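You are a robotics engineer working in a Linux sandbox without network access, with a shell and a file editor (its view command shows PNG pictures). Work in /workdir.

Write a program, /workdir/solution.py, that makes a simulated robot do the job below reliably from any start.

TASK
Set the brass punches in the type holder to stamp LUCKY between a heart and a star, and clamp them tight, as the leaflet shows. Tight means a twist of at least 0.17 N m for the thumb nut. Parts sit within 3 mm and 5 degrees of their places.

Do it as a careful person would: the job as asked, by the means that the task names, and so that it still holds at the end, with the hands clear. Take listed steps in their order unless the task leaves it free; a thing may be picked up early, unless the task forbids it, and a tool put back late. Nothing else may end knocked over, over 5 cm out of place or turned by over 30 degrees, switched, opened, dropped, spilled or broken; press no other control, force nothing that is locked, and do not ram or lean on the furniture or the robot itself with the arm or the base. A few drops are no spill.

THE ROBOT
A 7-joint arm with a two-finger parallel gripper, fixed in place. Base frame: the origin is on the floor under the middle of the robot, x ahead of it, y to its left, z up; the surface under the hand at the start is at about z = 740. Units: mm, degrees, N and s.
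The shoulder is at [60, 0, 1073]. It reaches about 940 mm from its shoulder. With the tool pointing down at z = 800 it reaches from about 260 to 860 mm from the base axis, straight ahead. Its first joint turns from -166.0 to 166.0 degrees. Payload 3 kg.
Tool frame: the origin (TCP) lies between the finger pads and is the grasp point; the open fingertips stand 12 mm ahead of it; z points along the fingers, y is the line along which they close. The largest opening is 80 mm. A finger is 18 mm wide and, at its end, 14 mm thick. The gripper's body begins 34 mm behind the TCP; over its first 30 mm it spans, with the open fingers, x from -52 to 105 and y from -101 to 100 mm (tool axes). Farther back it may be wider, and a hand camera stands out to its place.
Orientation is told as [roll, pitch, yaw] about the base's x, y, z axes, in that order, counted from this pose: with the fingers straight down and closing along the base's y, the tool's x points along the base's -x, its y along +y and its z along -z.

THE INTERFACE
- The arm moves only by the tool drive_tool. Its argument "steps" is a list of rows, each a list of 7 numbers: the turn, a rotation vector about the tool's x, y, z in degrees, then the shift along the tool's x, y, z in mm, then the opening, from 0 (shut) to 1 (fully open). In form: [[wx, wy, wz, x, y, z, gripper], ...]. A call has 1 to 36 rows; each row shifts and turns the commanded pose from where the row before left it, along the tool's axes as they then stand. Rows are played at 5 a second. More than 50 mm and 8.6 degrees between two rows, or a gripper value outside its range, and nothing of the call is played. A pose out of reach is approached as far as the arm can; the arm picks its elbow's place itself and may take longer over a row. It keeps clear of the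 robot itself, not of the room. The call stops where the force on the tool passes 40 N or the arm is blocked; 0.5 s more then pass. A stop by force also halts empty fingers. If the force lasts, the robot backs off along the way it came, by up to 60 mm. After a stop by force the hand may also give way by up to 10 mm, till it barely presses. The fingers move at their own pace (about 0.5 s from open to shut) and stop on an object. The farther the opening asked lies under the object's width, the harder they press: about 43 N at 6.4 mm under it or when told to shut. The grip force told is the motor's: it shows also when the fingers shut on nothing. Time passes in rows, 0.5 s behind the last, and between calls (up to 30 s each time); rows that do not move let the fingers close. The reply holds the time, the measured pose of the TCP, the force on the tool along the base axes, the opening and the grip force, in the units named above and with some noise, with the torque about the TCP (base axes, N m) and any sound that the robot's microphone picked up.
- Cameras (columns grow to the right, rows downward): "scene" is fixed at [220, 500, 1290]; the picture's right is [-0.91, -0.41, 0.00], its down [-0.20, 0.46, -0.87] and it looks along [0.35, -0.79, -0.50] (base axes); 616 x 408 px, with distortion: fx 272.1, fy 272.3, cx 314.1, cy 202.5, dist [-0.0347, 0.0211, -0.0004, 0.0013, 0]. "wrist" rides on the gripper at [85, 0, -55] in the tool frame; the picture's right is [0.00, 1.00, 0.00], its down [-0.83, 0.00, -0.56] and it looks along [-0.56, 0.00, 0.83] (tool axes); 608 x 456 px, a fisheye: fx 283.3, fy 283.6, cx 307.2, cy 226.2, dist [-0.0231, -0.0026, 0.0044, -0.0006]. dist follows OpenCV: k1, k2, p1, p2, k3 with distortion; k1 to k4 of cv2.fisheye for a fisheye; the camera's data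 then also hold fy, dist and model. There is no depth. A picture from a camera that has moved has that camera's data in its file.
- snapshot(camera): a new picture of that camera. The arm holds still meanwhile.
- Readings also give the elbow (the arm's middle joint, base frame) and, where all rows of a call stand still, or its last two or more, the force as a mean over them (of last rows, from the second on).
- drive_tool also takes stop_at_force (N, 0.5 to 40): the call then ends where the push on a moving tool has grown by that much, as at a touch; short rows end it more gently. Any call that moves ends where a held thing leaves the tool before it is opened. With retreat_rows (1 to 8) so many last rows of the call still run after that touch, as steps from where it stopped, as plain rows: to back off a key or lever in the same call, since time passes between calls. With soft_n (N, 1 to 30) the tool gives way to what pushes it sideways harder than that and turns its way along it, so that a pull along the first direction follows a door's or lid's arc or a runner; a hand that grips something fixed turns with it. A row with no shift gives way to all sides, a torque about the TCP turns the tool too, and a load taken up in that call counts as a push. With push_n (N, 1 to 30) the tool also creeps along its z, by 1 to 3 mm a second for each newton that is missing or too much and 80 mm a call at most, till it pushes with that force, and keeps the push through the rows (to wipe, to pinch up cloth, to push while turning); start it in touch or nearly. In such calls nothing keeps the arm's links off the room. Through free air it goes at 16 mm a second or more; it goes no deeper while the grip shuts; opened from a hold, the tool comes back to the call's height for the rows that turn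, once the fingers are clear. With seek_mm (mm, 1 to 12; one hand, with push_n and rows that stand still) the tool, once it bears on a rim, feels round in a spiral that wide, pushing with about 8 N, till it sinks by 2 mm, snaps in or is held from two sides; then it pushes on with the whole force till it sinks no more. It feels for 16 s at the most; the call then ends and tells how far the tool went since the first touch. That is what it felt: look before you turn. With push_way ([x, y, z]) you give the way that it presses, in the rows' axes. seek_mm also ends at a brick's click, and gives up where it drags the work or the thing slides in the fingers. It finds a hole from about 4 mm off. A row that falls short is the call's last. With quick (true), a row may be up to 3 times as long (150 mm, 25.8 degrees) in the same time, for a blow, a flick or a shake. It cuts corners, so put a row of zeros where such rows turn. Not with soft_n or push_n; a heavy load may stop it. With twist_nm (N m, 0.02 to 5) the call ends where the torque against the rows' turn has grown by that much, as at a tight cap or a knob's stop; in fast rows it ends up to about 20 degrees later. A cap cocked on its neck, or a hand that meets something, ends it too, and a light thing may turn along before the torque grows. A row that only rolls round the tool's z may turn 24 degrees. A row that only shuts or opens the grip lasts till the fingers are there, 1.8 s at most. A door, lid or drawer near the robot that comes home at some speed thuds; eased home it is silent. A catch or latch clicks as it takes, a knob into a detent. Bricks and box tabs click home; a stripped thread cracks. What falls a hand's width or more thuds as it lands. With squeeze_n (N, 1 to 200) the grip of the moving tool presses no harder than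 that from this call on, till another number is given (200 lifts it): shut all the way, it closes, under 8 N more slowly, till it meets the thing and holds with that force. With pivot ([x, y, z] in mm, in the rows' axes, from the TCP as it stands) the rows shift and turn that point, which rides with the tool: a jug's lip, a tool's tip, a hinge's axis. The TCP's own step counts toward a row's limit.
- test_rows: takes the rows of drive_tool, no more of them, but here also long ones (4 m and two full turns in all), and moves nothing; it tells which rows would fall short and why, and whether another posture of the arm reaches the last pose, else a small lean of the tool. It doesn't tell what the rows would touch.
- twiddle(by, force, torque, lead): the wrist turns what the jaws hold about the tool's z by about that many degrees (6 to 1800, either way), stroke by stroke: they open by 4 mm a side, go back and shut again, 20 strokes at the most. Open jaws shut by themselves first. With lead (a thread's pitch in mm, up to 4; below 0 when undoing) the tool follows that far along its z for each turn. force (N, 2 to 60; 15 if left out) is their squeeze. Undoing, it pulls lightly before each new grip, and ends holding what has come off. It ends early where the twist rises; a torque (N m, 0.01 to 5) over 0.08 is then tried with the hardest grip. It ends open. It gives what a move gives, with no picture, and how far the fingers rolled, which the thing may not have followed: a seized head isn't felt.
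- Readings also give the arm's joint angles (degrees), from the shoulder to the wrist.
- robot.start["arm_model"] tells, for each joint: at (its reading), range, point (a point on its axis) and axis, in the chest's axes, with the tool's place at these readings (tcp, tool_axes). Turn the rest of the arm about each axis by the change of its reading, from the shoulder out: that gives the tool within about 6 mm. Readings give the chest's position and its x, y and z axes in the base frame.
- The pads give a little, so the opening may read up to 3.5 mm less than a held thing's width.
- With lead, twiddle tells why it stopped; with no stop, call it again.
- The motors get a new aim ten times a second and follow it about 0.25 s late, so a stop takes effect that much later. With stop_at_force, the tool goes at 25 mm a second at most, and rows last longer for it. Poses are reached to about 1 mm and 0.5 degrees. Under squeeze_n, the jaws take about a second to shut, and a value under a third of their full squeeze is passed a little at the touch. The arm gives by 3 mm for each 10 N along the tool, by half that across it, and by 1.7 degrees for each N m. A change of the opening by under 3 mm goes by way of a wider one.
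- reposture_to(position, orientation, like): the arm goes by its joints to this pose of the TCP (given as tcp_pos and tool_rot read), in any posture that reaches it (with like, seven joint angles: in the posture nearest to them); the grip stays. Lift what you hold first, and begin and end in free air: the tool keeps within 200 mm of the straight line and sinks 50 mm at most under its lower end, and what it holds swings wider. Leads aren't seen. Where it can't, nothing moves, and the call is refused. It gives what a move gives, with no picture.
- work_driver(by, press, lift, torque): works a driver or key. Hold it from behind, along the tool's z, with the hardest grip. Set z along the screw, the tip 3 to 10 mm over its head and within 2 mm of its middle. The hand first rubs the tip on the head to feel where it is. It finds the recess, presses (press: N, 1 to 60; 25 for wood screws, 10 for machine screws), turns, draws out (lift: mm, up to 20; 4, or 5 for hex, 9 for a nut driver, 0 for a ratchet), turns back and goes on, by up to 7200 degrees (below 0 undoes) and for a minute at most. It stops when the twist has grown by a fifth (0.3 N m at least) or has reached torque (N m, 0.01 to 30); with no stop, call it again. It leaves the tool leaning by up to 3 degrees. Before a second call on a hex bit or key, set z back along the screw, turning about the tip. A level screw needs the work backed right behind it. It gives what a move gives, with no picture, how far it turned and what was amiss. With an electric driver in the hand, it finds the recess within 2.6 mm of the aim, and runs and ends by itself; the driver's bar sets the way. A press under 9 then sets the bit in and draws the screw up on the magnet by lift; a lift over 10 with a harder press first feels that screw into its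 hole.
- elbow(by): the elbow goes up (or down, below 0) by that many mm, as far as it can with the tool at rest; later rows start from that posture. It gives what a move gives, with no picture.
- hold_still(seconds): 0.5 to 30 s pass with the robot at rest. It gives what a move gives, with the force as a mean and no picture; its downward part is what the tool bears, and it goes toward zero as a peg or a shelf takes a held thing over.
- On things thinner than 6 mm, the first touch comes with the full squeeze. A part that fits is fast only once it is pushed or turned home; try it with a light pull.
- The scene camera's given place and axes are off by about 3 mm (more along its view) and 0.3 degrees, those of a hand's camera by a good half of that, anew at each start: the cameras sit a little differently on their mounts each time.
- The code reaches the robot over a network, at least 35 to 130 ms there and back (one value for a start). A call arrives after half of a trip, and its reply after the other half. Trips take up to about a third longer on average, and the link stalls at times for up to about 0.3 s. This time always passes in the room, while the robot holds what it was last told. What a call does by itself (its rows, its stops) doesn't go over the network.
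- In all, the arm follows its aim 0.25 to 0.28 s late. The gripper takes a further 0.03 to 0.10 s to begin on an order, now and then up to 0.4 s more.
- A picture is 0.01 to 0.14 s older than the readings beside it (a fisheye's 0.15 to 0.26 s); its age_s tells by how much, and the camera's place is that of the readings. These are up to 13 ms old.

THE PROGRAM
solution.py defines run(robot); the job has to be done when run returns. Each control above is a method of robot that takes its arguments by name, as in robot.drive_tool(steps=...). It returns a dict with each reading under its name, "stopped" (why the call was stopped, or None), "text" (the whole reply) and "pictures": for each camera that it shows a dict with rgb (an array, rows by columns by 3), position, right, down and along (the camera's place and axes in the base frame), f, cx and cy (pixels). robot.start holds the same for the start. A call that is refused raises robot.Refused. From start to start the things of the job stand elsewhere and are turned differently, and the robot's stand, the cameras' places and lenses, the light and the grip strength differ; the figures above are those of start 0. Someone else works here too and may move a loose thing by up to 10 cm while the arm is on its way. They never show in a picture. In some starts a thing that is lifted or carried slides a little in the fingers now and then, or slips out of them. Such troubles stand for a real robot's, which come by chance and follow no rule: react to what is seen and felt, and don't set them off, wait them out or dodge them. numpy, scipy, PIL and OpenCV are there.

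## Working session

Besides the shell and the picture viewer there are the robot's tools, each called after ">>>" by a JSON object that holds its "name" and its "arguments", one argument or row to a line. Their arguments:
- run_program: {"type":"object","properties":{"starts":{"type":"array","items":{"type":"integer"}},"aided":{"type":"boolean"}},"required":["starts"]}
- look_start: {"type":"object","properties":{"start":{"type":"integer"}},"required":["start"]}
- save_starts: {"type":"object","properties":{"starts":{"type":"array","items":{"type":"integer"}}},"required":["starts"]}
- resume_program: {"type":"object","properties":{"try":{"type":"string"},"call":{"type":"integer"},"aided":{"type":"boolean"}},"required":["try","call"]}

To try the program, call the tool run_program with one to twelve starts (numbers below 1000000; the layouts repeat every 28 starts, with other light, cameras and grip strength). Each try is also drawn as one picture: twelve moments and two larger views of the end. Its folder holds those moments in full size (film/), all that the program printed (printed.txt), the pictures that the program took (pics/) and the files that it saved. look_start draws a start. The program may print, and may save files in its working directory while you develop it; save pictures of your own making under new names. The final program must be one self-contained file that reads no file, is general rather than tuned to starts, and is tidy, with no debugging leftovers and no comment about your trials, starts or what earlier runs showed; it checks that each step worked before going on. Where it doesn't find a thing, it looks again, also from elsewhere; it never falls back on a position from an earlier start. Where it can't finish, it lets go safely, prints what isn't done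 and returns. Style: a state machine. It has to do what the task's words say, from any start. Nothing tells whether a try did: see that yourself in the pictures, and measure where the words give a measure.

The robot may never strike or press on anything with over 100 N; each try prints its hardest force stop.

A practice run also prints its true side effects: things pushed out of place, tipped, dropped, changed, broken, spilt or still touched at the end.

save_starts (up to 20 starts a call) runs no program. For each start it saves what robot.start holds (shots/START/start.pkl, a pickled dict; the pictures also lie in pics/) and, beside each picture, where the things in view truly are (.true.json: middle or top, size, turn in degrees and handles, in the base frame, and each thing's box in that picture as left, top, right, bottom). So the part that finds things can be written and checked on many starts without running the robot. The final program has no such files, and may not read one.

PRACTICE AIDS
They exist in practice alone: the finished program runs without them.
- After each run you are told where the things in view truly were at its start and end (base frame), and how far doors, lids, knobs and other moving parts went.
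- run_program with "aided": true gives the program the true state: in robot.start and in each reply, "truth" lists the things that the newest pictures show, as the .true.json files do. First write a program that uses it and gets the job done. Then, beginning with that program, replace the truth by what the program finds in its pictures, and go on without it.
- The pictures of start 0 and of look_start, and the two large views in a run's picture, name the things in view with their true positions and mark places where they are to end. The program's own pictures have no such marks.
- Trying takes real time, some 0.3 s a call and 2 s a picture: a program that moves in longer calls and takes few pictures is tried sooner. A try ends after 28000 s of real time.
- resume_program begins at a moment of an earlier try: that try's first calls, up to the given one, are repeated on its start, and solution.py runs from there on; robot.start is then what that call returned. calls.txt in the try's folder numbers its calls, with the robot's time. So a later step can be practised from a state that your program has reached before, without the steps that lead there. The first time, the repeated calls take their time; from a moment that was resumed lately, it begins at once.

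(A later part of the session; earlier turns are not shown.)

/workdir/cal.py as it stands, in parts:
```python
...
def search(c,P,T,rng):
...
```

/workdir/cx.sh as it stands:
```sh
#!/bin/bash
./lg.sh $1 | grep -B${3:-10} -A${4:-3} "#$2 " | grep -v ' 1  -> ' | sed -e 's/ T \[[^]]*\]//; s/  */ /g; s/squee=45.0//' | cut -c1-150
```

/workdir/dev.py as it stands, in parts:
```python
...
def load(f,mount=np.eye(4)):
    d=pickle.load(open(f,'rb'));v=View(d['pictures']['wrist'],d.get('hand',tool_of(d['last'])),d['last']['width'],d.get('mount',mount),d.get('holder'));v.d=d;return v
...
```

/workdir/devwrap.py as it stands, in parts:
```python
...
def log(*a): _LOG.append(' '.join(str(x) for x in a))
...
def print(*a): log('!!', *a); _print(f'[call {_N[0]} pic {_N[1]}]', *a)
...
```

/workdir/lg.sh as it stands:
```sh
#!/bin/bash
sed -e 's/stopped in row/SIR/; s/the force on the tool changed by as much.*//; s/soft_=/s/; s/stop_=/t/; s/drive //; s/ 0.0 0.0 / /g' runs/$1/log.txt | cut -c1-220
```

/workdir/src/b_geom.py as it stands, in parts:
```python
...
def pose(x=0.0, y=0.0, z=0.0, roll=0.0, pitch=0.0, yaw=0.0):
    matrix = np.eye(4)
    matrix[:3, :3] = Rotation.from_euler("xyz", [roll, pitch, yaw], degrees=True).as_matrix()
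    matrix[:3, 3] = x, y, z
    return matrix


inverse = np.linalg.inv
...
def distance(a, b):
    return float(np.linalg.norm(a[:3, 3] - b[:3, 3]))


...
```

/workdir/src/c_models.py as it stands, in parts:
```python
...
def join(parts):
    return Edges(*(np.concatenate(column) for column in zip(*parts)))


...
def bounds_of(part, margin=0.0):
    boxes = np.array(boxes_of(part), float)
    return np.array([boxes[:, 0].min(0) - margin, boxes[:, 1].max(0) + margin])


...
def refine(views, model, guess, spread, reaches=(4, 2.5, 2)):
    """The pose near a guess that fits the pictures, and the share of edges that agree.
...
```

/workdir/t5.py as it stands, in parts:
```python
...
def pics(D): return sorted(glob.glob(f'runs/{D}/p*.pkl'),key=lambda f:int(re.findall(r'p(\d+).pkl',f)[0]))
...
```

>>> {"name": "run_program", "arguments": {
  "starts": [25,26,27,33,34,38,39,41,43,45,50,52],
  "aided": true
}}

```text
start 25: the program ran to its end; ended at 747 s after 331 calls; force stops 0; side effects: none; picture: runs/025_start25/film.png
truly, at the start (base frame, mm): star punch middle [724.0, 189.0, 756.0], turned 107.0 degrees; letter y punch middle [732.0, 78.0, 756.0], turned 99.0 degrees; letter k punch middle [653.0, 232.0, 756.0], turned -80.0 degrees; letter c punch middle [737.0, 27.0, 756.0], turned -174.0 degrees; letter u punch middle [673.0, 82.0, 756.0], turned 109.0 degrees; letter l punch middle [717.0, 230.0, 756.0], turned 96.0 degrees; heart punch middle [671.0, 123.0, 756.0], turned -80.0 degrees; keeper plate middle [729.0, -183.0, 754.0], turned -93.0 degrees; thumb nut middle [649.0, -86.0, 747.0], turned -56.0 degrees; thumb nut middle [668.0, -253.0, 747.0], turned -92.0 degrees; type holder middle [570.0, 40.0, 756.0], turned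 -90.0 degrees; letter j punch middle [681.0, 22.0, 756.0], turned -89.0 degrees; keeper rest middle [729.0, -183.0, 746.0], turned -93.0 degrees; letter v punch middle [666.0, 174.0, 756.0], turned 96.0 degrees; type tray middle [699.0, 126.0, 745.0], turned -84.0 degrees
truly, at the end (base frame, mm): star punch middle [570.0, 88.0, 760.0], turned -90.0 degrees; letter y punch middle [570.0, 72.0, 760.0], turned -90.0 degrees; letter k punch middle [570.0, 56.0, 760.0], turned -90.0 degrees; letter c punch middle [570.0, 40.0, 760.0], turned -90.0 degrees; letter u punch middle [570.0, 24.0, 760.0], turned -90.0 degrees; letter l punch middle [570.0, 7.0, 760.0], turned -90.0 degrees; heart punch middle [569.0, -9.0, 760.0], turned -90.0 degrees; keeper plate middle [569.0, 39.0, 762.0], turned -90.0 degrees; thumb nut middle [570.0, -40.0, 772.0], turned 69.0 degrees; thumb nut middle [570.0, 120.0, 772.0], turned 68.0 degrees; letter j punch middle [681.0, 22.0, 756.0], turned -89.0 degrees; type holder middle [570.0, 40.0, 756.0], turned -90.0 degrees; type tray middle [699.0, 126.0, 745.0], turned -84.0 degrees; letter t punch middle [727.0, 129.0, 756.0], turned 6.0 degrees; letter v punch middle [666.0, 174.0, 756.0], turned 96.0 degrees; keeper rest middle [729.0, -183.0, 746.0], turned -93.0 degrees
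[call 331 pic 76] The row is set and both nuts are tight.
clock 746.8

start 26: the program ran to its end; ended at 778 s after 343 calls; force stops 0; side effects: none; picture: runs/025_start26/film.png
truly, at the start (base frame, mm): star punch middle [731.0, 261.0, 756.0], turned -121.0 degrees; letter y punch middle [745.0, 145.0, 756.0], turned 95.0 degrees; letter k punch middle [685.0, 296.0, 756.0], turned -88.0 degrees; letter c punch middle [732.0, 111.0, 756.0], turned -61.0 degrees; letter u punch middle [689.0, 143.0, 756.0], turned 2.0 degrees; letter l punch middle [741.0, 298.0, 756.0], turned 92.0 degrees; heart punch middle [688.0, 194.0, 756.0], turned -84.0 degrees; keeper plate middle [736.0, -123.0, 754.0], turned -76.0 degrees; thumb nut middle [652.0, -61.0, 747.0], turned 26.0 degrees; thumb nut middle [649.0, -111.0, 747.0], turned 66.0 degrees; keeper rest middle [736.0, -123.0, 746.0], turned -76.0 degrees; type holder middle [570.0, 90.0, 756.0], turned -90.0 degrees; letter j punch middle [691.0, 92.0, 756.0], turned -93.0 degrees
truly, at the end (base frame, mm): star punch middle [570.0, 139.0, 760.0], turned -90.0 degrees; letter y punch middle [570.0, 123.0, 760.0], turned -90.0 degrees; letter k punch middle [570.0, 107.0, 760.0], turned -90.0 degrees; letter c punch middle [570.0, 91.0, 760.0], turned -90.0 degrees; letter u punch middle [570.0, 75.0, 760.0], turned -90.0 degrees; letter l punch middle [570.0, 59.0, 760.0], turned -90.0 degrees; heart punch middle [570.0, 42.0, 760.0], turned -90.0 degrees; keeper plate middle [570.0, 90.0, 762.0], turned -90.0 degrees; thumb nut middle [570.0, 11.0, 772.0], turned 169.0 degrees; thumb nut middle [570.0, 171.0, 772.0], turned -140.0 degrees; type holder middle [570.0, 91.0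, 756.0], turned -90.0 degrees; letter j punch middle [691.0, 92.0, 756.0], turned -93.0 degrees; type tray middle [716.0, 195.0, 745.0], turned -88.0 degrees; letter t punch middle [744.0, 196.0, 756.0], turned 2.0 degrees; letter v punch middle [686.0, 245.0, 756.0], turned 92.0 degrees; keeper rest middle [736.0, -123.0, 746.0], turned -76.0 degrees
[call 343 pic 76] The row is set and both nuts are tight.
clock 778.5

start 27: the program ran to its end; ended at 754 s after 339 calls; force stops 0; side effects: none; picture: runs/025_start27/film.png
truly, at the start (base frame, mm): star punch middle [762.0, 218.0, 756.0], turned 78.0 degrees; letter y punch middle [750.0, 127.0, 756.0], turned 93.0 degrees; letter k punch middle [694.0, 280.0, 756.0], turned -90.0 degrees; letter c punch middle [751.0, 76.0, 756.0], turned -180.0 degrees; letter u punch middle [694.0, 127.0, 756.0], turned 0.0 degrees; letter l punch middle [750.0, 280.0, 756.0], turned 90.0 degrees; heart punch middle [694.0, 178.0, 756.0], turned -86.0 degrees; keeper plate middle [714.0, -208.0, 754.0], turned -78.0 degrees; thumb nut middle [534.0, -152.0, 747.0], turned 73.0 degrees; thumb nut middle [731.0, -68.0, 747.0], turned 84.0 degrees; type holder middle [570.0, 40.0, 756.0], turned -90.0 degrees; letter j punch middle [695.0, 76.0, 756.0], turned -95.0 degrees; letter v punch middle [694.0, 229.0, 756.0], turned 90.0 degrees; type tray middle [722.0, 178.0, 745.0], turned -90.0 degrees; letter t punch middle [750.0, 178.0, 756.0], turned 0.0 degrees; keeper rest middle [714.0, -208.0, 746.0], turned -78.0 degrees
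truly, at the end (base frame, mm): star punch middle [570.0, 88.0, 760.0], turned -90.0 degrees; letter y punch middle [570.0, 72.0, 760.0], turned -90.0 degrees; letter k punch middle [570.0, 56.0, 760.0], turned -90.0 degrees; letter c punch middle [570.0, 40.0, 760.0], turned -90.0 degrees; letter u punch middle [570.0, 24.0, 760.0], turned -90.0 degrees; letter l punch middle [570.0, 8.0, 760.0], turned -90.0 degrees; heart punch middle [570.0, -9.0, 760.0], turned -90.0 degrees; keeper plate middle [570.0, 39.0, 762.0], turned -90.0 degrees; thumb nut middle [570.0, -40.0, 772.0], turned -151.0 degrees; thumb nut middle [570.0, 120.0, 772.0], turned -124.0 degrees; type holder middle [570.0, 40.0, 756.0], turned -90.0 degrees; letter j punch middle [695.0, 76.0, 756.0], turned -95.0 degrees; type tray middle [722.0, 178.0, 745.0], turned -90.0 degrees; letter t punch middle [750.0, 178.0, 756.0], turned 0.0 degrees; letter v punch middle [694.0, 229.0, 756.0], turned 90.0 degrees; leaflet middle [919.0, 40.0, 873.0], turned -90.0 degrees
[call 339 pic 76] The row is set and both nuts are tight.
clock 753.7

start 33: the program ran to its end; ended at 971 s after 473 calls; force stops 0; side effects: none; picture: runs/025_start33/film.png
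truly, at the start (base frame, mm): star punch middle [432.0, 650.0, 756.0], turned -48.0 degrees; letter y punch middle [508.0, 581.0, 756.0], turned 141.0 degrees; letter k punch middle [357.0, 642.0, 756.0], turned -42.0 degrees; letter c punch middle [550.0, 560.0, 756.0], turned 161.0 degrees; letter u punch middle [472.0, 514.0, 756.0], turned -54.0 degrees; letter l punch middle [394.0, 684.0, 756.0], turned 138.0 degrees; heart punch middle [433.0, 574.0, 756.0], turned -38.0 degrees; keeper plate middle [722.0, 348.0, 754.0], turned -14.0 degrees; thumb nut middle [481.0, 301.0, 747.0], turned -105.0 degrees; thumb nut middle [587.0, 401.0, 747.0], turned 40.0 degrees; type holder middle [445.0, 431.0, 756.0], turned -45.0 degrees; letter j punch middle [509.0, 506.0, 756.0], turned -47.0 degrees; letter v punch middle [395.0, 608.0, 756.0], turned 138.0 degrees; type tray middle [452.0, 595.0, 745.0], turned -42.0 degrees; letter t punch middle [470.0, 616.0, 756.0], turned 48.0 degrees
truly, at the end (base frame, mm): star punch middle [411.0, 465.0, 760.0], turned -45.0 degrees; letter y punch middle [423.0, 454.0, 760.0], turned -45.0 degrees; letter k punch middle [434.0, 443.0, 760.0], turned -45.0 degrees; letter c punch middle [445.0, 431.0, 760.0], turned -45.0 degrees; letter u punch middle [457.0, 420.0, 760.0], turned -45.0 degrees; letter l punch middle [468.0, 408.0, 760.0], turned -45.0 degrees; heart punch middle [479.0, 397.0, 760.0], turned -45.0 degrees; keeper plate middle [445.0, 431.0, 762.0], turned -45.0 degrees; thumb nut middle [502.0, 375.0, 772.0], turned 22.0 degrees; thumb nut middle [389.0, 488.0, 772.0], turned 32.0 degrees; letter j punch middle [509.0, 506.0, 756.0], turned -47.0 degrees; type holder middle [445.0, 431.0, 756.0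], turned -45.0 degrees; letter t punch middle [470.0, 616.0, 756.0], turned 48.0 degrees; type tray middle [452.0, 595.0, 745.0], turned -42.0 degrees; letter v punch middle [394.0, 608.0, 756.0], turned 138.0 degrees; leaflet middle [705.0, 647.0, 873.0], turned -50.0 degrees
[call 179 pic 44] L, set_punch: the fingers are empty
[call 336 pic 80] left nut, set_nut: it doesn't go in
[call 473 pic 109] The row is set and both nuts are tight.
clock 970.7

start 34: the program ran to its end; ended at 766 s after 345 calls; force stops 0; side effects: none; picture: runs/025_start34/film.png
truly, at the start (base frame, mm): star punch middle [396.0, 704.0, 756.0], turned -54.0 degrees; letter y punch middle [464.0, 628.0, 756.0], turned 135.0 degrees; letter k punch middle [320.0, 704.0, 756.0], turned -48.0 degrees; letter c punch middle [511.0, 603.0, 756.0], turned 25.0 degrees; letter u punch middle [427.0, 604.0, 756.0], turned 77.0 degrees; letter l punch middle [361.0, 741.0, 756.0], turned 132.0 degrees; heart punch middle [388.0, 628.0, 756.0], turned -44.0 degrees; keeper plate middle [627.0, 450.0, 754.0], turned -36.0 degrees; thumb nut middle [546.0, 338.0, 747.0], turned 159.0 degrees; thumb nut middle [530.0, 454.0, 747.0], turned -43.0 degrees
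truly, at the end (base frame, mm): star punch middle [376.0, 501.0, 760.0], turned -45.0 degrees; letter y punch middle [387.0, 490.0, 760.0], turned -45.0 degrees; letter k punch middle [398.0, 479.0, 760.0], turned -45.0 degrees; letter c punch middle [409.0, 467.0, 760.0], turned -45.0 degrees; letter u punch middle [421.0, 456.0, 760.0], turned -45.0 degrees; letter l punch middle [432.0, 444.0, 760.0], turned -45.0 degrees; heart punch middle [444.0, 433.0, 760.0], turned -44.0 degrees; keeper plate middle [410.0, 467.0, 762.0], turned -45.0 degrees; thumb nut middle [354.0, 524.0, 772.0], turned -46.0 degrees; thumb nut middle [466.0, 410.0, 772.0], turned 92.0 degrees; letter j punch middle [457.0, 553.0, 756.0], turned -53.0 degrees; type holder middle [410.0, 467.0, 756.0], turned -45.0 degrees; keeper rest middle [627.0, 450.0, 746.0], turned -36.0 degrees; letter t punch middle [430.0, 666.0, 756.0], turned 42.0 degrees; type tray middle [409.0, 647.0, 745.0], turned -48.0 degrees; letter v punch middle [354.0, 666.0, 756.0], turned 132.0 degrees
[call 345 pic 78] The row is set and both nuts are tight.
clock 766.0

start 38: the program ran to its end; ended at 757 s after 345 calls; force stops 0; side effects: none; picture: runs/025_start38/film.png
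truly, at the start (base frame, mm): star punch middle [339.0, 748.0, 756.0], turned -46.0 degrees; letter y punch middle [417.0, 682.0, 756.0], turned 143.0 degrees; letter k punch middle [264.0, 738.0, 756.0], turned -40.0 degrees; letter c punch middle [456.0, 650.0, 756.0], turned -130.0 degrees; letter u punch middle [381.0, 639.0, 756.0], turned 50.0 degrees; letter l punch middle [300.0, 781.0, 756.0], turned 140.0 degrees; heart punch middle [333.0, 654.0, 756.0], turned 67.0 degrees; keeper plate middle [670.0, 478.0, 754.0], turned -44.0 degrees; thumb nut middle [510.0, 574.0, 747.0], turned 29.0 degrees; thumb nut middle [616.0, 436.0, 747.0], turned 107.0 degrees; type holder middle [375.0, 502.0, 756.0], turned -45.0 degrees; letter j punch middle [421.0, 607.0, 756.0], turned -45.0 degrees
truly, at the end (base frame, mm): star punch middle [340.0, 536.0, 760.0], turned -45.0 degrees; letter y punch middle [352.0, 525.0, 760.0], turned -45.0 degrees; letter k punch middle [363.0, 513.0, 760.0], turned -45.0 degrees; letter c punch middle [374.0, 502.0, 760.0], turned -45.0 degrees; letter u punch middle [386.0, 491.0, 760.0], turned -45.0 degrees; letter l punch middle [397.0, 479.0, 760.0], turned -45.0 degrees; heart punch middle [408.0, 468.0, 760.0], turned -45.0 degrees; keeper plate middle [375.0, 501.0, 762.0], turned -45.0 degrees; thumb nut middle [431.0, 445.0, 772.0], turned 154.0 degrees; thumb nut middle [318.0, 558.0, 772.0], turned -87.0 degrees; type holder middle [375.0, 502.0, 756.0], turned -45.0 degrees; letter j punch middle [421.0, 607.0, 756.0], turned -45.0 degrees; type tray middle [360.0, 694.0, 745.0], turned -40.0 degrees; letter t punch middle [378.0, 715.0, 756.0], turned 50.0 degrees; letter v punch middle [303.0, 705.0, 756.0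], turned 140.0 degrees; leaflet middle [572.0, 786.0, 873.0], turned -45.0 degrees
[call 345 pic 78] The row is set and both nuts are tight.
clock 757.2

start 39: the program ran to its end; ended at 753 s after 345 calls; force stops 0; side effects: none; picture: runs/025_start39/film.png
truly, at the start (base frame, mm): star punch middle [736.0, 189.0, 756.0], turned -100.0 degrees; letter y punch middle [719.0, 86.0, 756.0], turned -12.0 degrees; letter k punch middle [684.0, 244.0, 756.0], turned -94.0 degrees; letter c punch middle [725.0, 36.0, 756.0], turned 176.0 degrees; letter u punch middle [673.0, 91.0, 756.0], turned -4.0 degrees; letter l punch middle [740.0, 240.0, 756.0], turned 86.0 degrees; heart punch middle [661.0, 148.0, 756.0], turned 117.0 degrees; keeper plate middle [651.0, -169.0, 754.0], turned -90.0 degrees; thumb nut middle [491.0, -25.0, 747.0], turned -133.0 degrees; thumb nut middle [636.0, -42.0, 747.0], turned -88.0 degrees
truly, at the end (base frame, mm): star punch middle [570.0, 88.0, 760.0], turned -90.0 degrees; letter y punch middle [570.0, 72.0, 760.0], turned -90.0 degrees; letter k punch middle [570.0, 56.0, 760.0], turned -90.0 degrees; letter c punch middle [570.0, 40.0, 760.0], turned -90.0 degrees; letter u punch middle [570.0, 24.0, 760.0], turned -90.0 degrees; letter l punch middle [570.0, 8.0, 760.0], turned -90.0 degrees; heart punch middle [570.0, -9.0, 760.0], turned -90.0 degrees; keeper plate middle [569.0, 39.0, 762.0], turned -90.0 degrees; thumb nut middle [570.0, -40.0, 772.0], turned -18.0 degrees; thumb nut middle [570.0, 120.0, 772.0], turned 54.0 degrees; letter j punch middle [669.0, 41.0, 756.0], turned -99.0 degrees; type holder middle [570.0, 40.0, 756.0], turned -90.0 degrees; letter t punch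 middle [733.0, 138.0, 756.0], turned -4.0 degrees; type tray middle [705.0, 140.0, 745.0], turned -94.0 degrees; letter v punch middle [680.0, 193.0, 756.0], turned 86.0 degrees; keeper rest middle [651.0, -169.0, 746.0], turned -90.0 degrees
[call 345 pic 78] The row is set and both nuts are tight.
clock 753.4

start 41: the program ran to its end; ended at 814 s after 372 calls; force stops 0; side effects: none; picture: runs/025_start41/film.png
truly, at the start (base frame, mm): star punch middle [384.0, 710.0, 756.0], turned -48.0 degrees; letter y punch middle [459.0, 641.0, 756.0], turned 141.0 degrees; letter k punch middle [308.0, 727.0, 756.0], turned 59.0 degrees; letter c punch middle [497.0, 606.0, 756.0], turned -132.0 degrees; letter u punch middle [420.0, 624.0, 756.0], turned -39.0 degrees; letter l punch middle [347.0, 744.0, 756.0], turned 138.0 degrees; heart punch middle [384.0, 634.0, 756.0], turned -38.0 degrees; keeper plate middle [572.0, 370.0, 754.0], turned -60.0 degrees; thumb nut middle [519.0, 495.0, 747.0], turned -41.0 degrees; thumb nut middle [648.0, 412.0, 747.0], turned -130.0 degrees; type holder middle [375.0, 502.0, 756.0], turned -45.0 degrees; letter v punch middle [346.0, 668.0, 756.0], turned 138.0 degrees; type tray middle [403.0, 655.0, 745.0], turned -42.0 degrees; letter j punch middle [459.0, 565.0, 756.0], turned -47.0 degrees; letter t punch middle [422.0, 675.0, 756.0], turned 48.0 degrees
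truly, at the end (base frame, mm): star punch middle [341.0, 536.0, 760.0], turned -45.0 degrees; letter y punch middle [352.0, 524.0, 760.0], turned -45.0 degrees; letter k punch middle [363.0, 513.0, 760.0], turned -45.0 degrees; letter c punch middle [374.0, 502.0, 760.0], turned -45.0 degrees; letter u punch middle [386.0, 490.0, 760.0], turned -45.0 degrees; letter l punch middle [397.0, 479.0, 760.0], turned -45.0 degrees; heart punch middle [409.0, 467.0, 760.0], turned -45.0 degrees; keeper plate middle [375.0, 501.0, 762.0], turned -45.0 degrees; thumb nut middle [431.0, 445.0, 772.0], turned 95.0 degrees; thumb nut middle [318.0, 558.0, 772.0], turned 37.0 degrees; letter j punch middle [459.0, 565.0, 756.0], turned -47.0 degrees; type holder middle [375.0, 501.0, 756.0], turned -45.0 degrees; letter t punch middle [422.0, 675.0, 756.0], turned 48.0 degrees; type tray middle [403.0, 655.0, 745.0], turned -42.0 degrees; letter v punch middle [346.0, 668.0, 756.0], turned 138.0 degrees; keeper rest middle [572.0, 370.0, 746.0], turned -60.0 degrees
[call 372 pic 85] The row is set and both nuts are tight.
clock 814.4

start 43: the program ran to its end; ended at 884 s after 385 calls; force stops 0; side effects: none; picture: runs/025_start43/film.png
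truly, at the start (base frame, mm): star punch middle [735.0, 342.0, 756.0], turned -91.0 degrees; letter y punch middle [764.0, 242.0, 756.0], turned -7.0 degrees; letter k punch middle [675.0, 388.0, 756.0], turned -85.0 degrees; letter c punch middle [749.0, 190.0, 756.0], turned -175.0 degrees; letter u punch middle [689.0, 235.0, 756.0], turned 5.0 degrees; letter l punch middle [731.0, 393.0, 756.0], turned 95.0 degrees; heart punch middle [684.0, 286.0, 756.0], turned -81.0 degrees; keeper plate middle [734.0, -11.0, 754.0], turned -109.0 degrees; thumb nut middle [492.0, 54.0, 747.0], turned -147.0 degrees; thumb nut middle [632.0, -96.0, 747.0], turned 119.0 degrees
truly, at the end (base frame, mm): star punch middle [570.0, 188.0, 760.0], turned -90.0 degrees; letter y punch middle [570.0, 172.0, 760.0], turned -90.0 degrees; letter k punch middle [570.0, 156.0, 760.0], turned -90.0 degrees; letter c punch middle [570.0, 140.0, 760.0], turned -90.0 degrees; letter u punch middle [570.0, 124.0, 760.0], turned -90.0 degrees; letter l punch middle [570.0, 108.0, 760.0], turned -90.0 degrees; heart punch middle [570.0, 92.0, 760.0], turned -90.0 degrees; keeper plate middle [570.0, 139.0, 762.0], turned -90.0 degrees; thumb nut middle [570.0, 60.0, 772.0], turned -174.0 degrees; thumb nut middle [570.0, 220.0, 772.0], turned -71.0 degrees; type holder middle [570.0, 140.0, 756.0], turned -90.0 degrees; letter j punch middle [694.0, 185.0, 756.0], turned -90.0 degrees; keeper rest middle [734.0, -11.0, 746.0], turned -109.0 degrees; type tray middle [712.0, 289.0, 745.0], turned -85.0 degrees; letter t punch middle [740.0, 291.0, 756.0], turned 5.0 degrees; leaflet middle [915.0, 135.0, 873.0], turned -92.0 degrees
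[call 313 pic 71] right nut, park: the fingers are empty
[call 385 pic 86] Not done: left nut
clock 884.4

start 45: the program ran to its end; ended at 876 s after 417 calls; force stops 0; side effects: none; picture: runs/025_start45/film.png
truly, at the start (base frame, mm): star punch middle [751.0, 133.0, 756.0], turned -97.0 degrees; letter y punch middle [750.0, 31.0, 756.0], turned 92.0 degrees; letter k punch middle [696.0, 185.0, 756.0], turned -91.0 degrees; letter c punch middle [750.0, -20.0, 756.0], turned 179.0 degrees; letter u punch middle [708.0, 16.0, 756.0], turned -117.0 degrees; letter l punch middle [752.0, 184.0, 756.0], turned 89.0 degrees; heart punch middle [706.0, 87.0, 756.0], turned 133.0 degrees; keeper plate middle [675.0, -269.0, 754.0], turned -77.0 degrees; thumb nut middle [485.0, -51.0, 747.0], turned -71.0 degrees; thumb nut middle [516.0, -274.0, 747.0], turned 84.0 degrees; type holder middle [570.0, -10.0, 756.0], turned -90.0 degrees; letter j punch middle [694.0, -19.0, 756.0], turned -96.0 degrees; keeper rest middle [675.0, -269.0, 746.0], turned -77.0 degrees; type tray middle [723.0, 83.0, 745.0], turned -91.0 degrees; letter v punch middle [695.0, 134.0, 756.0], turned 89.0 degrees; letter t punch middle [751.0, 82.0, 756.0], turned -1.0 degrees
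truly, at the end (base frame, mm): star punch middle [570.0, 39.0, 760.0], turned -90.0 degrees; letter y punch middle [570.0, 23.0, 760.0], turned -91.0 degrees; letter k punch middle [570.0, 7.0, 760.0], turned -91.0 degrees; letter c punch middle [570.0, -9.0, 760.0], turned -91.0 degrees; letter u punch middle [570.0, -25.0, 760.0], turned -91.0 degrees; letter l punch middle [569.0, -42.0, 760.0], turned -91.0 degrees; heart punch middle [570.0, -58.0, 760.0], turned -91.0 degrees; keeper plate middle [570.0, -10.0, 762.0], turned -90.0 degrees; thumb nut middle [570.0, -90.0, 772.0], turned 39.0 degrees; thumb nut middle [570.0, 70.0, 772.0], turned 61.0 degrees; type holder middle [570.0, -10.0, 756.0], turned -90.0 degrees; letter j punch middle [694.0, -19.0, 756.0], turned -96.0 degrees; type tray middle [723.0, 83.0, 745.0], turned -91.0 degrees; letter t punch middle [751.0, 82.0, 756.0], turned -1.0 degrees; letter v punch middle [695.0, 134.0, 756.0], turned 89.0 degrees; keeper rest middle [676.0, -269.0, 746.0], turned -77.0 degrees
[call 203 pic 49] heart, pick: the fingers are empty
[call 259 pic 64] keeper, set_keeper: the fingers are empty
[call 290 pic 73] left nut, pick: the fingers are empty
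[call 417 pic 100] The row is set and both nuts are tight.
clock 876.1

start 50: the program ran to its end; ended at 853 s after 381 calls; force stops 0; side effects: none; picture: runs/025_start50/film.png
truly, at the start (base frame, mm): star punch middle [725.0, 304.0, 756.0], turned 118.0 degrees; letter y punch middle [745.0, 186.0, 756.0], turned 103.0 degrees; letter k punch middle [654.0, 341.0, 756.0], turned -21.0 degrees; letter c punch middle [753.0, 136.0, 756.0], turned -170.0 degrees; letter u punch middle [690.0, 177.0, 756.0], turned 10.0 degrees; letter l punch middle [719.0, 337.0, 756.0], turned 100.0 degrees; heart punch middle [681.0, 227.0, 756.0], turned -76.0 degrees; keeper plate middle [768.0, -89.0, 754.0], turned -83.0 degrees; thumb nut middle [650.0, -76.0, 747.0], turned -90.0 degrees; thumb nut middle [595.0, -130.0, 747.0], turned 81.0 degrees; letter v punch middle [672.0, 278.0, 756.0], turned 100.0 degrees; red snap stone middle [695.0, 590.0, 752.0], turned -90.0 degrees
truly, at the end (base frame, mm): star punch middle [570.0, 138.0, 760.0], turned -90.0 degrees; letter y punch middle [570.0, 122.0, 760.0], turned -90.0 degrees; letter k punch middle [570.0, 106.0, 760.0], turned -90.0 degrees; letter c punch middle [570.0, 90.0, 760.0], turned -90.0 degrees; letter u punch middle [570.0, 74.0, 760.0], turned -90.0 degrees; letter l punch middle [570.0, 58.0, 760.0], turned -90.0 degrees; heart punch middle [570.0, 42.0, 760.0], turned -90.0 degrees; keeper plate middle [569.0, 89.0, 762.0], turned -90.0 degrees; thumb nut middle [570.0, 170.0, 772.0], turned 66.0 degrees; thumb nut middle [570.0, 10.0, 772.0], turned -135.0 degrees; type holder middle [570.0, 90.0, 756.0], turned -90.0 degrees; letter j punch middle [698.0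, 127.0, 756.0], turned -85.0 degrees; type tray middle [709.0, 232.0, 745.0], turned -80.0 degrees; letter t punch middle [736.0, 237.0, 756.0], turned 10.0 degrees; letter v punch middle [672.0, 278.0, 756.0], turned 100.0 degrees; keeper rest middle [768.0, -89.0, 746.0], turned -83.0 degrees
[call 86 pic 23] K, approach: it doesn't lie as it seemed to
[call 381 pic 89] The row is set and both nuts are tight.
clock 852.8

start 52: the program ran to its end; ended at 787 s after 351 calls; force stops 0; side effects: none; picture: runs/025_start52/film.png
truly, at the start (base frame, mm): star punch middle [689.0, -352.0, 756.0], turned 180.0 degrees; letter y punch middle [627.0, -441.0, 756.0], turned 149.0 degrees; letter k punch middle [677.0, -290.0, 756.0], turned -134.0 degrees; letter c punch middle [575.0, -476.0, 756.0], turned 136.0 degrees; letter u punch middle [571.0, -400.0, 756.0], turned -44.0 degrees; letter l punch middle [717.0, -329.0, 756.0], turned 46.0 degrees; heart punch middle [606.0, -363.0, 756.0], turned -130.0 degrees; keeper plate middle [427.0, -608.0, 754.0], turned -139.0 degrees; thumb nut middle [333.0, -504.0, 747.0], turned -111.0 degrees; thumb nut middle [379.0, -549.0, 747.0], turned -19.0 degrees; type holder middle [467.0, -339.0, 756.0], turned -135.0 degrees; letter v punch middle [642.0, -327.0, 756.0], turned 46.0 degrees; letter j punch middle [535.0, -436.0, 756.0], turned -139.0 degrees; type tray middle [626.0, -383.0, 745.0], turned -134.0 degrees; letter t punch middle [646.0, -402.0, 756.0], turned -44.0 degrees
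truly, at the end (base frame, mm): star punch middle [501.0, -306.0, 760.0], turned -135.0 degrees; letter y punch middle [490.0, -317.0, 760.0], turned -135.0 degrees; letter k punch middle [478.0, -328.0, 760.0], turned -135.0 degrees; letter c punch middle [467.0, -339.0, 760.0], turned -135.0 degrees; letter u punch middle [456.0, -351.0, 760.0], turned -135.0 degrees; letter l punch middle [444.0, -362.0, 760.0], turned -135.0 degrees; heart punch middle [432.0, -373.0, 760.0], turned -134.0 degrees; keeper plate middle [467.0, -339.0, 762.0], turned -135.0 degrees; thumb nut middle [410.0, -396.0, 772.0], turned 25.0 degrees; thumb nut middle [523.0, -283.0, 772.0], turned 143.0 degrees; letter j punch middle [535.0, -436.0, 756.0], turned -139.0 degrees; type holder middle [467.0, -340.0, 756.0], turned -135.0 degrees; type tray middle [626.0, -383.0, 745.0], turned -134.0 degrees; letter t punch middle [646.0, -402.0, 756.0], turned -44.0 degrees; letter v punch middle [642.0, -327.0, 756.0], turned 46.0 degrees; keeper rest middle [427.0, -608.0, 746.0], turned -139.0 degrees
[call 351 pic 78] The row is set and both nuts are tight.
clock 786.9
```

```bash
cd /workdir; ./lg.sh 025_start33 | grep -n -A60 "== set_keeper" | sed -e 's/ T \[[^]]*\]//; s/  */ /g; s/squee=45.0//' | grep -v ' 1 -> ' | cut -c1-150 | head -64
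```

```text
408:== set_keeper keeper
409- #290 432.4 10 -> [1.0 0.3 72.4 -0.3 0.2 -0.0] F [-0.8 0. 0.6] w 32.2 31.4 
411- #292 pic p73 true [0.3 -0.5 -7.8 0.3 -0.1 -0.1] tilt 0
412- inspect (0.1s): hand in part [0.0 -0.0 9.4 -0.0 0.0 -0.1] fits 0.93 0.96
413- #293 436.2 7 s10.0 t8.0 -> [-0.1 -0.6 47.0 -0.1 -0.3 -0.0] F [-0.6 -0.8 -0.4] w 32.2 31.8 
414- #294 438.9 11 s2 t5 -> [-0.7 0.1 31.6 0.3 -0.1 -0.5] F [ 0.2 -0.4 -0.8] w 32.2 31.8 SIR 11: 
415- #295 440.5 4  -> [-0.7 -0.0 31.7 0.3 -0.1 -0.5] F [ 0.2 -0.2 0.3] w 44.4 0.2 
416- #296 442.1 5 -> [-0.8 -0.8 71.8 0.3 -0.1 -0.5] F [ 0.7 -0.6 -0.2] w 44.3 0.0 
417-== verify keeper
419- #298 pic p74 true [-0.2 -0.1 21.4 -0.1] tilt 0
420- sits (0.0s): True [-0.6 -0.2 20.0 -0.3] fit 0.92
421-== locate left nut
422- #299 446.1 13 -> [30.1 45.5 269.8 0.2 0.2 90.4] F [ 0.3 -0. -0.3] w 79.9 0.0 
424- #301 pic p75 true [117.7 -67.5 6.4 -60.1] tilt 0 true [122.3 78.1 6.4 84.9] tilt 0
425- #302 450.5 7 -> [120.8 98.7 99.8 0.2 0.1 82.3] F [ 0.4 0.3 -0.4] w 79.9 0.0 
427- #304 pic p76 true [117.7 -67.5 6.4 -60.1] tilt 0 true [122.3 78.1 6.4 84.9] tilt 0
428- study (0.3s): T V J left nut | [122.0 79.1 0.0 90.1]
429-== approach left nut
430- plan_grasp (0.1s): [122.0 79.1 19.5 80.1] w 23.0 cost 0.0 open 35.0
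431- #305 453.2 2 -> [122.0 79.4 71.7 0.1 0.2 80.1] F [ 0.6 0.3 -0.1] w 35.1 0.0 
433- #307 pic p77 true [117.7 -67.5 6.4 -60.1] tilt 0 true [122.3 78.1 6.4 84.9] tilt 0
434- measure (0.1s): [121.8 78.9 0.0 90.1] fits 0.89 0.71
435- #308 456.7 10 s10.0 t8.0 -> [121.8 78.7 33.3 0.1 0.2 80.1] F [ 0.6 -0.1 0.1] w 35.1 0.0 
437- #310 pic p78 true [117.7 -67.5 6.4 -60.1] tilt 0 true [122.3 78.1 6.4 84.9] tilt 0
438- measure (0.1s): [121.8 79.1 0.0 90.1] fits 0.88 0.57
439-== pick left nut
440- #311 459.0 4 s10.0 t8.0 -> [121.7 79.4 19.3 -0.3 -0.1 80.1] F [ 0.3 0.3 -0.6] w 35.1 0.0 
441- #312 460.6 4  -> [121.8 79.4 19.6 -0.3 -0.2 80.1] F [ 0.4 -0.1 0.5] w 22.9 32.3 
442- #313 462.4 6 -> [122.0 79.1 72.3 -0.3 -0.2 80.1] F [-0.2 0.8 0. ] w 22.9 32.1 
444- #315 pic p79 true [-145.4 -20.9 -65.2 -0.4 0.0 -140.2] tilt 0 true [-0.9 -0.5 -12.6 0.3 0.2 4.8] tilt 0
445- inspect (0.1s): hand in part [0.2 0.0 19.6 -0.3 -0.2 -10.0] fits 0.91 0.91
446-== set_nut left nut
447- #316 469.1 26 -> [-79.7 -0.0 73.0 -0.5 -0.2 -89.5] F [-0.3 0.4 -0.4] w 22.2 32.4 
449- #318 pic p80 true [70.8 196.6 -65.4 0.3 -0.1 28.8] tilt 0 true [-0.4 0.5 -13.3 0.3 0.0 17.8] tilt 0
450- inspect (0.1s): hand in part [1.1 0.2 19.6 -0.3 -0.2 0.0] fits 0.87 0.89
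451- #319 471.6 5 s10.0 t8.0 -> [-80.5 -0.5 56.9 -0.3 -0.1 -89.0] F [-1. 0.1 0. ] w 22.1 32.2 
452- #320 473.1 6 s2 t5 -> [-79.9 -1.0 52.1 -0.3 0.0 -89.2] F [-1.2 0.4 1.6] w 22.1 32.1 SIR 5: 
453- #321 474.1 2 s10.0 t8.0 -> [-79.9 -1.0 56.5 -0.3 0.0 -89.2] F [-0.4 -0.9 -1.4] w 22.1 32.3 
454- #322 475.4 5 s2 t5 -> [-79.0 -1.2 52.3 -0.3 -0.4 -88.7] F [-0.5 0.6 0.2] w 22.1 32.0 SIR 4: 
455- #323 476.4 2 s10.0 t8.0 -> [-80.7 -1.0 57.0 -0.3 -0.3 -89.2] F [ 0.1 1.1 -0.1] w 22.1 31.9 
456- #324 477.8 6 s2 t5 -> [-80.1 -1.3 52.3 -0.3 0.1 -88.7] F [ 1.7 -0.1 -0.1] w 22.1 31.8 SIR 5: 
457- #325 478.8 2 s10.0 t8.0 -> [-80.6 0.2 56.9 -0.1 -0.3 -89.2] F [-1.1 0.3 0. ] w 22.1 31.6 
458- #326 480.2 6 s2 t5 -> [-79.4 0.0 52.4 -0.1 -0.4 -89.2] F [0.8 0.1 0.2] w 22.1 31.4 SIR 5: 
459- #327 481.2 2 s10.0 t8.0 -> [-80.2 -1.4 55.9 -0.1 -0.3 -89.2] F [ 0.4 -0.3 -0.1] w 22.1 32.3 
460- #328 482.4 5 s2 t5 -> [-79.8 -1.7 52.4 -0.3 0.1 -89.2] F [-0.8 0.1 -0.7] w 22.1 32.2 SIR 4: 
461- #329 483.4 2 s10.0 t8.0 -> [-79.4 0.0 56.8 -0.3 0.1 -89.2] F [-0.6 0.3 0.9] w 22.1 32.2 
462- #330 484.8 6 s2 t5 -> [-79.4 -0.7 52.7 -0.3 -0.2 -89.2] F [-1.1 1. -0.1] w 22.2 31.0 SIR 4: 
463- #331 485.8 2 s10.0 t8.0 -> [-80.9 -0.3 56.0 -0.3 -0.2 -89.2] F [ 0.2 -0.5 0.3] w 22.2 31.9 
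464- #332 486.9 5 s2 t5 -> [-80.6 -0.0 53.1 -0.3 -0.2 -89.2] F [-0.5 -0.2 0.4] w 22.1 32.0 SIR 4: 
465- #333 487.7 1 s10.0 t8.0 -> [-79.9 0.4 56.0 -0.3 -0.2 -89.2] F [ 0.4 -0.7 -0.8] w 22.1 32.8 
466- #334 488.9 5 s2 t5 -> [-79.7 0.4 53.0 -0.3 -0.2 -89.2] F [ 0.5 -0.1 0.8] w 22.1 31.9 SIR 4: 
467- #335 489.9 2 s10.0 t8.0 -> [-79.3 -3.3 56.6 -0.3 -0.2 -89.2] F [-0.4 -0.1 -0.1] w 22.1 32.2 
468- #336 491.3 6 s2 t5 -> [-79.9 -1.5 52.8 -0.3 -0.2 -89.2] F [-0.3 1.8 0. ] w 22.1 32.1 SIR 5: 
```

```bash
cd /workdir && ./cx.sh 025_start43 313 20 22; ./lg.sh 025_start43 | grep -A40 "== finish" | grep -e sits -e pic | cut -c1-100; grep -h -A4 "== verify.*nut" runs/02[45]*/log.txt | grep sits | awk '{print $NF}' | sort | tr '\n' ' '
```

```text
 study (0.3s): V T J right nut | [86.6 -77.8 0.0 89.7]
== approach right nut
 plan_grasp (0.1s): [86.6 -77.8 19.5 89.7] w 23.0 cost 0.0 open 35.0
 #302 611.7 2 -> [86.0 -78.4 72.1 89.6] F [ 0.3 -1. 1. ] w 35.0 0.1 
 #304 pic p69 true [85.4 -78.3 6.6 -57.2] tilt 0 true [-80.4 0.2 31.6 18.8] tilt 0
 measure (0.1s): [86.7 -76.0 -2.7 89.7] fits 0.89 0.69
 #305 615.6 11 s10.0 t8.0 -> [87.4 -75.9 30.4 -0.0 0.1 89.5] F [-0.7 -0.6 0.8] w 35.0 0.1 
 #307 pic p70 true [85.4 -78.3 6.6 -57.2] tilt 0 true [-80.4 0.2 31.6 18.8] tilt 0
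 measure (0.1s): [86.7 -78.0 0.0 89.7] fits 0.85 0.62
== pick right nut
 #308 617.9 3 s10.0 t8.0 -> [86.2 -78.2 19.6 89.6] F [1.4 0.1 0. ] w 35.0 0.1 
 #309 619.6 4  -> [86.2 -78.1 19.6 89.9] F [ 0. -0. 0.] w 22.9 23.9 
 #310 621.5 6 -> [86.9 -78.2 71.6 89.9] F [ 0.9 0.1 -1.2] w 22.9 24.4 
 #312 pic p71 true [-0.1 0.5 -12.9 -147.1] tilt 0 true [78.2 167.4 -39.9 -71.1] tilt 0
 inspect (0.1s): hand in part [-2.7 0.5 21.9 0.0 0.4 0.2] fits 0.73 0.91
== set_nut right nut
== park right nut
 #313 624.0 4 -> [-9.6 -76.8 72.2 0.1 0.0 109.1] F [ 0.3 -0.1 1.3] w 0.0 19.0 
!! right nut, park: the fingers are empty
== recover right nut
 #314 625.7 4  -> [-9.1 -77.0 72.2 0.2 0.0 109.1] F [ 0. -0.3 0.1] w 12.2 0.0 
== locate right nut
 #315 626.8 2 -> [-16.3 -54.9 100.2 0.2 0.0 109.1] F [ 0.3 -1. -0.8] w 80.2 0.0 
 #317 pic p72 true [1.4 -75.1 6.6 -32.2] tilt 0 true [-80.4 0.2 31.6 18.8] tilt 0
 study (0.2s): V T J right nut | [2.5 -74.7 0.0 109.1]
 #318 630.8 11 -> [-15.2 -83.3 84.0 27.1] F [0.3 0.5 0. ] w 80.2 0.1 
 #320 pic p73 true [1.4 -75.1 6.6 -32.2] tilt 0 true [-80.4 0.2 31.6 18.8] tilt 0
 #321 635.9 17 -> [19.1 -85.0 84.7 -0.2 0.1 147.4] F [-0.4 0.8 0. ] w 80.2 0.1 
 #323 pic p74 true [1.4 -75.1 6.6 -32.2] tilt 0 true [-80.4 0.2 31.6 18.8] tilt 0
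 #324 641.1 17 -> [3.7 -54.1 84.4 0.2 0.1 -92.7] F [ 0.8 -0.1 0.5] w 80.2 0.0 
 #326 pic p75 true [1.4 -75.1 6.6 -32.2] tilt 0 true [-80.4 0.2 31.6 18.8] tilt 0
 examine (3.3s): [2.6 -74.8 0.1 -0.4 1.4 109.1] tilt 1 fit 0.84 True
== approach right nut
 plan_grasp (0.1s): [2.6 -74.8 19.6 -90.9] w 23.0 cost 0.0 open 35.0
  #369 pic p81 true [79.6 -0.3 31.6 -84.2] tilt 0 true [-80.4 0.2 31.6 18.8] tilt 0
   sits (0.0s): True [-48.4 0.4 8.0 -0.2] fit 0.87
   sits (0.0s): True [-32.1 0.1 8.0 -0.7] fit 0.98
   sits (0.0s): True [-15.8 -0.1 8.0 -0.2] fit 0.98
   sits (0.0s): True [0.2 -0.3 8.0 -0.1] fit 0.97
   sits (0.0s): True [16.2 -0.1 8.0 -0.1] fit 0.98
   sits (0.0s): True [32.1 -0.3 8.0 -0.5] fit 0.99
   sits (0.0s): True [48.6 -0.4 8.0 0.6] fit 0.98
  #372 pic p82 true [79.6 -0.3 31.6 -84.2] tilt 0 true [-80.4 0.2 31.6 18.8] tilt 0
  #375 pic p83 true [79.6 -0.3 31.6 -84.2] tilt 0 true [-80.4 0.2 31.6 18.8] tilt 0
   sits (0.3s): True [0.8 -0.1 19.2 -0.3] fit 0.85
  #378 pic p84 true [79.6 -0.3 31.6 -84.2] tilt 0 true [-80.4 0.2 31.6 18.8] tilt 0
  #381 pic p85 true [79.6 -0.3 31.6 -84.2] tilt 0 true [-80.4 0.2 31.6 18.8] tilt 0
  #384 pic p86 true [79.6 -0.3 31.6 -84.2] tilt 0 true [-80.4 0.2 31.6 18.8] tilt 0
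   sits (0.2s): False [-78.4 1.3 23.0 -0.0] fit 0.92
   sits (0.0s): True [80.7 -0.2 25.2 -0.0] fit 0.89
0.90 0.92 0.92 0.92 0.93 0.93 0.93 0.93 0.93 0.93 0.93 0.93 0.93 0.93 0.93 0.93 0.93 0.93 0.94 0.94 0.94 0.94 0.94 0.94 0.94 0.94 0.94 0.94 0.94 0.94 0.94 0.94 0.94 0.95 0.95 0.95 0.95 0.95 0.95 0.95 0.95 0.95 0.96 0.96 
```

```bash
cd /workdir && cat > ns.py <<'E'
import re,sys,glob
for f in sorted(sum([glob.glob(f'runs/{a}*/log.txt') for a in sys.argv[1:]],[])):
    L=open(f).read().split('\n');on=False
    for l in L:
        if l.startswith('=='):
            if on and T: print(f[5:-8],tr,h,' '.join(T))
            on=l.startswith('== set_nut');T=[];tr=''
        elif on and 'pic' in l:
            c=[[float(x) for x in m.split()[:3]] for m in re.findall(r'true \[(.*?)\]',l)]
            if c: tr=min(c,key=lambda p:abs(p[0])+abs(p[1]))
        elif on and 'inspect' in l: h=[float(x) for x in re.search(r'\[(.*?)\]',l)[1].split()[:3]]
        elif on and ('stop_=5' in l or 'push_' in l):
            p=[float(x) for x in re.search(r'-> \[(.*?)\]',l)[1].split()[:3]];T.append(('P' if 'push_' in l else '')+f'({abs(p[0])-80:.1f},{p[1]:.1f}) {p[2]-h[2]-31:.1f}')
E
python ns.py 024 025; ./lg.sh 025_start33 | grep -A40 "it doesn't go in" | grep -e == -e inspect | cut -c1-100
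```

```text
024_start12 [0.7, 0.5, -13.8] [-0.7, 0.0, 20.2] (-0.1,0.2) -0.2 P(-0.1,0.2) -0.2
024_start12 [0.1, 0.9, -12.9] [0.5, -0.3, 19.5] (0.0,-0.6) -0.2 P(-0.1,-0.5) -0.3
024_start16 [1.2, 0.8, -13.4] [-0.1, -0.0, 19.8] (0.2,0.1) 0.2 P(0.2,0.1) 0.2
024_start16 [-0.1, 0.7, -12.0] [-0.8, -0.3, 19.6] (0.3,0.6) -0.3 P(0.3,0.6) -0.3
024_start18 [1.2, 0.9, -13.2] [-0.9, 0.0, 19.6] (0.0,0.6) -0.5 P(0.0,0.6) -0.5
024_start18 [-0.8, 1.2, -13.8] [0.4, 0.1, 19.5] (0.0,-0.5) -0.3 P(0.0,-0.5) -0.3
024_start20 [-0.1, -0.7, -12.4] [0.3, -0.3, 19.4] (0.2,-0.7) -0.1 P(0.3,-0.6) -0.2
024_start20 [-0.0, -1.1, -12.0] [0.2, -0.2, 18.8] (0.1,-0.1) -0.2 P(0.1,-0.1) -0.2
024_start21 [-0.8, -0.9, -12.1] [0.1, 0.0, 19.8] (0.1,-0.3) -0.3 P(0.0,-0.3) -0.3
024_start21 [-0.3, -1.1, -11.9] [0.3, -0.0, 19.1] (0.1,-0.5) -0.3 P(0.1,-0.5) -0.3
024_start23 [-1.9, 0.3, -12.2] [0.7, 0.1, 19.2] (-0.3,-1.2) 0.0 P(-0.3,-1.2) 0.0
024_start23 [-1.4, 0.3, -12.0] [0.6, 0.1, 18.4] (-0.2,-1.2) 0.1 P(-0.2,-1.2) 0.1
024_start4 [-1.2, 0.1, -12.2] [0.6, 0.0, 19.7] (-0.6,-1.4) -0.1 P(-0.6,-1.3) -0.1
024_start4 [-1.6, 0.5, -12.5] [1.4, 0.3, 19.9] (0.2,-1.8) -0.1 P(0.2,-1.8) -0.1
024_start7 [-1.6, 0.0, -12.1] [0.1, -0.0, 19.7] (-0.3,-0.4) -0.7 P(-0.3,-0.3) -0.7
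024_start7 [-1.4, -1.2, -12.1] [-0.2, -0.3, 19.3] (-0.3,-0.3) -0.4 P(-0.4,-0.2) -0.4
024_start8 [-0.5, -0.2, -13.0] [0.8, 0.3, 20.3] (-0.4,-0.6) -0.0 P(-0.4,-0.6) -0.0
024_start8 [-0.4, -0.8, -13.0] [0.2, 0.2, 19.8] (0.5,-0.6) -0.2 P(0.5,-0.6) -0.2
024_start9 [-1.6, 0.6, -13.3] [1.0, 0.1, 19.7] (-0.5,-1.4) -0.6 P(-0.5,-1.4) -0.6
024_start9 [-1.7, 0.4, -12.7] [0.5, 0.2, 19.3] (0.3,-1.0) -0.0 P(0.3,-0.9) -0.1
025_start25 [-0.9, 0.2, -12.1] [-0.2, -0.0, 19.3] (0.1,-0.1) -0.5 P(0.1,-0.1) -0.5
025_start25 [-0.5, 0.7, -13.6] [0.3, -0.2, 19.9] (0.5,-0.2) -0.1 P(0.5,-0.2) -0.1
025_start26 [0.1, -0.7, -12.7] [0.5, -0.2, 19.8] (-0.6,-0.7) -0.3 P(-0.6,-0.7) -0.3
025_start26 [-0.2, -0.8, -12.4] [-0.2, -0.1, 19.7] (0.8,0.4) 0.1 P(0.8,0.5) 0.0
025_start27 [-0.8, -0.2, -13.2] [-0.3, 0.2, 19.3] (0.1,-0.0) 0.1 P(0.1,-0.0) -0.0
025_start27 [-0.7, 0.2, -12.2] [-0.3, 0.1, 18.8] (0.0,-0.2) 0.1 P(0.0,-0.2) 0.1
025_start33 [-0.4, 0.5, -13.3] [1.1, 0.2, 19.6] (-0.1,-1.0) 1.5 (-1.0,-1.2) 1.7 (0.1,-1.3) 1.7 (-0.6,0.0) 1.8 (-0.2,-1.7) 1.8 (-0.6,-0.7) 2.1 (0.6,-0.0) 2.5 (-0.3,0.4) 2.4 (-0.1,-1.5) 2.2
025_start33 [0.1, 0.2, -13.4] [0.4, 0.2, 20.0] (-0.8,-0.3) -0.2 P(-0.8,-0.3) -0.2
025_start33 [0.4, 0.0, -11.1] [0.0, 0.2, 17.9] (0.4,-0.3) -0.2 P(0.4,-0.3) -0.2
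025_start34 [-0.8, 0.6, -12.2] [-0.4, 0.5, 19.4] (-0.3,-0.4) -0.2 P(-0.3,-0.4) -0.3
025_start34 [-1.2, 1.5, -12.2] [-0.4, 0.2, 19.6] (0.2,0.6) 0.4 P(0.1,0.7) 0.4
025_start38 [0.3, -0.4, -13.6] [0.2, -0.3, 19.9] (0.0,0.0) -0.1 P(0.0,0.0) -0.1
025_start38 [-0.0, -0.8, -12.6] [0.3, -0.0, 18.9] (0.2,-0.7) -0.4 P(0.3,-0.6) -0.4
025_start39 [0.3, -0.2, -13.2] [0.6, -0.3, 19.3] (-0.2,-0.5) -0.0 P(-0.2,-0.5) -0.0
025_start39 [0.8, -0.1, -12.0] [-0.2, 0.1, 18.9] (0.3,-0.3) -0.3 P(0.3,-0.3) -0.3
025_start41 [0.1, 0.2, -12.5] [-0.1, -0.1, 19.7] (0.1,0.1) -0.5 P(0.1,0.2) -0.6
025_start41 [0.8, 0.2, -12.0] [0.2, -0.1, 19.4] (-0.2,-0.0) -0.2 P(-0.2,-0.0) -0.2
025_start43 [-0.4, -1.0, -12.8] [-0.3, 0.0, 20.0] (0.5,-0.1) -0.3 P(0.5,-0.1) -0.3
025_start43 [-0.3, -0.7, -12.5] [-0.1, 0.5, 18.9] (0.2,-0.0) -0.5 P(0.2,-0.0) -0.5
025_start45 [-0.7, -0.6, -12.6] [-1.1, 0.0, 19.7] (0.0,1.1) -1.2 P(0.0,1.1) -1.2
025_start45 [-0.5, 0.3, -13.2] [0.4, -0.0, 19.4] (0.2,-0.4) 0.1 P(0.2,-0.4) 0.1
025_start50 [0.6, 0.9, -12.8] [-0.4, -0.1, 19.6] (0.5,0.1) 0.0 P(0.5,0.1) 0.0
025_start50 [1.2, 0.3, -12.9] [-1.7, -0.2, 19.3] (-0.3,1.5) -0.2 P(-0.3,1.5) -0.3
025_start52 [-0.6, -1.2, -14.4] [0.6, -0.1, 21.5] (-0.3,-0.6) -0.1 P(-0.3,-0.6) -0.1
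025_start52 [-0.2, -0.6, -11.7] [-0.1, 0.2, 19.2] (0.1,0.1) -0.1 P(0.1,0.1) -0.1
== recover left nut
== park left nut
== review left nut
== locate left nut
== approach left nut
```

```bash
cd /workdir && cat > s9.py <<'E'
exec(open('t5.py').read().split("if __name__")[0])
from collections import defaultdict
R=defaultdict(list);rng=np.random.default_rng(0)
for D in sorted(glob.glob('runs/02[45]*')):
    for f in pics(D[5:]):
        d=pickle.load(open(f,'rb'))
        if d['held'] is None or d['holder'] is None: continue
        p=(inverse(d['holder'])@d['hand']@d['held'])[:3,3]
        if abs(p[1])>15 or abs(p[0])>90: continue
        v=load(f);H=d['holder'];v.solids=v.solids[:1]+[(d['hand']@d['held'],[bounds_of(d['part'],1)])]
        at,fit=refine([v],holder_edges,H,(2,2,0,0,0,1))
        a=rng.uniform(0,6.28);r=rng.uniform(20,100)
        bad=refine([v],holder_edges,H@pose(r*np.cos(a),r*np.sin(a),yaw=rng.normal()*8),(2,2,0,0,0,1))[1]
        R[d['part']].append((fit,distance(at,H),bad))
for k,r in R.items():
    r=np.array(r);print(k,len(r),'fit',r[:,0].min().round(2),np.median(r[:,0]).round(2),'dist',r[:,1].max().round(1),'bad',r[:,2].max().round(2))
E
python s9.py
```

```text
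star 22 fit 0.88 0.98 dist 0.6 bad 0.82
Y 22 fit 0.85 0.91 dist 0.8 bad 0.32
K 22 fit 0.86 0.97 dist 0.9 bad 0.31
C 22 fit 0.89 0.96 dist 0.7 bad 0.23
U 22 fit 0.91 0.93 dist 1.2 bad 0.21
L 22 fit 0.85 0.91 dist 1.0 bad 0.19
heart 22 fit 0.85 0.91 dist 1.2 bad 0.33
keeper 22 fit 0.0 0.0 dist 0.2 bad 0.44
left nut 23 fit 0.49 0.52 dist 1.0 bad 0.33
right nut 22 fit 0.48 0.52 dist 0.9 bad 0.33
```

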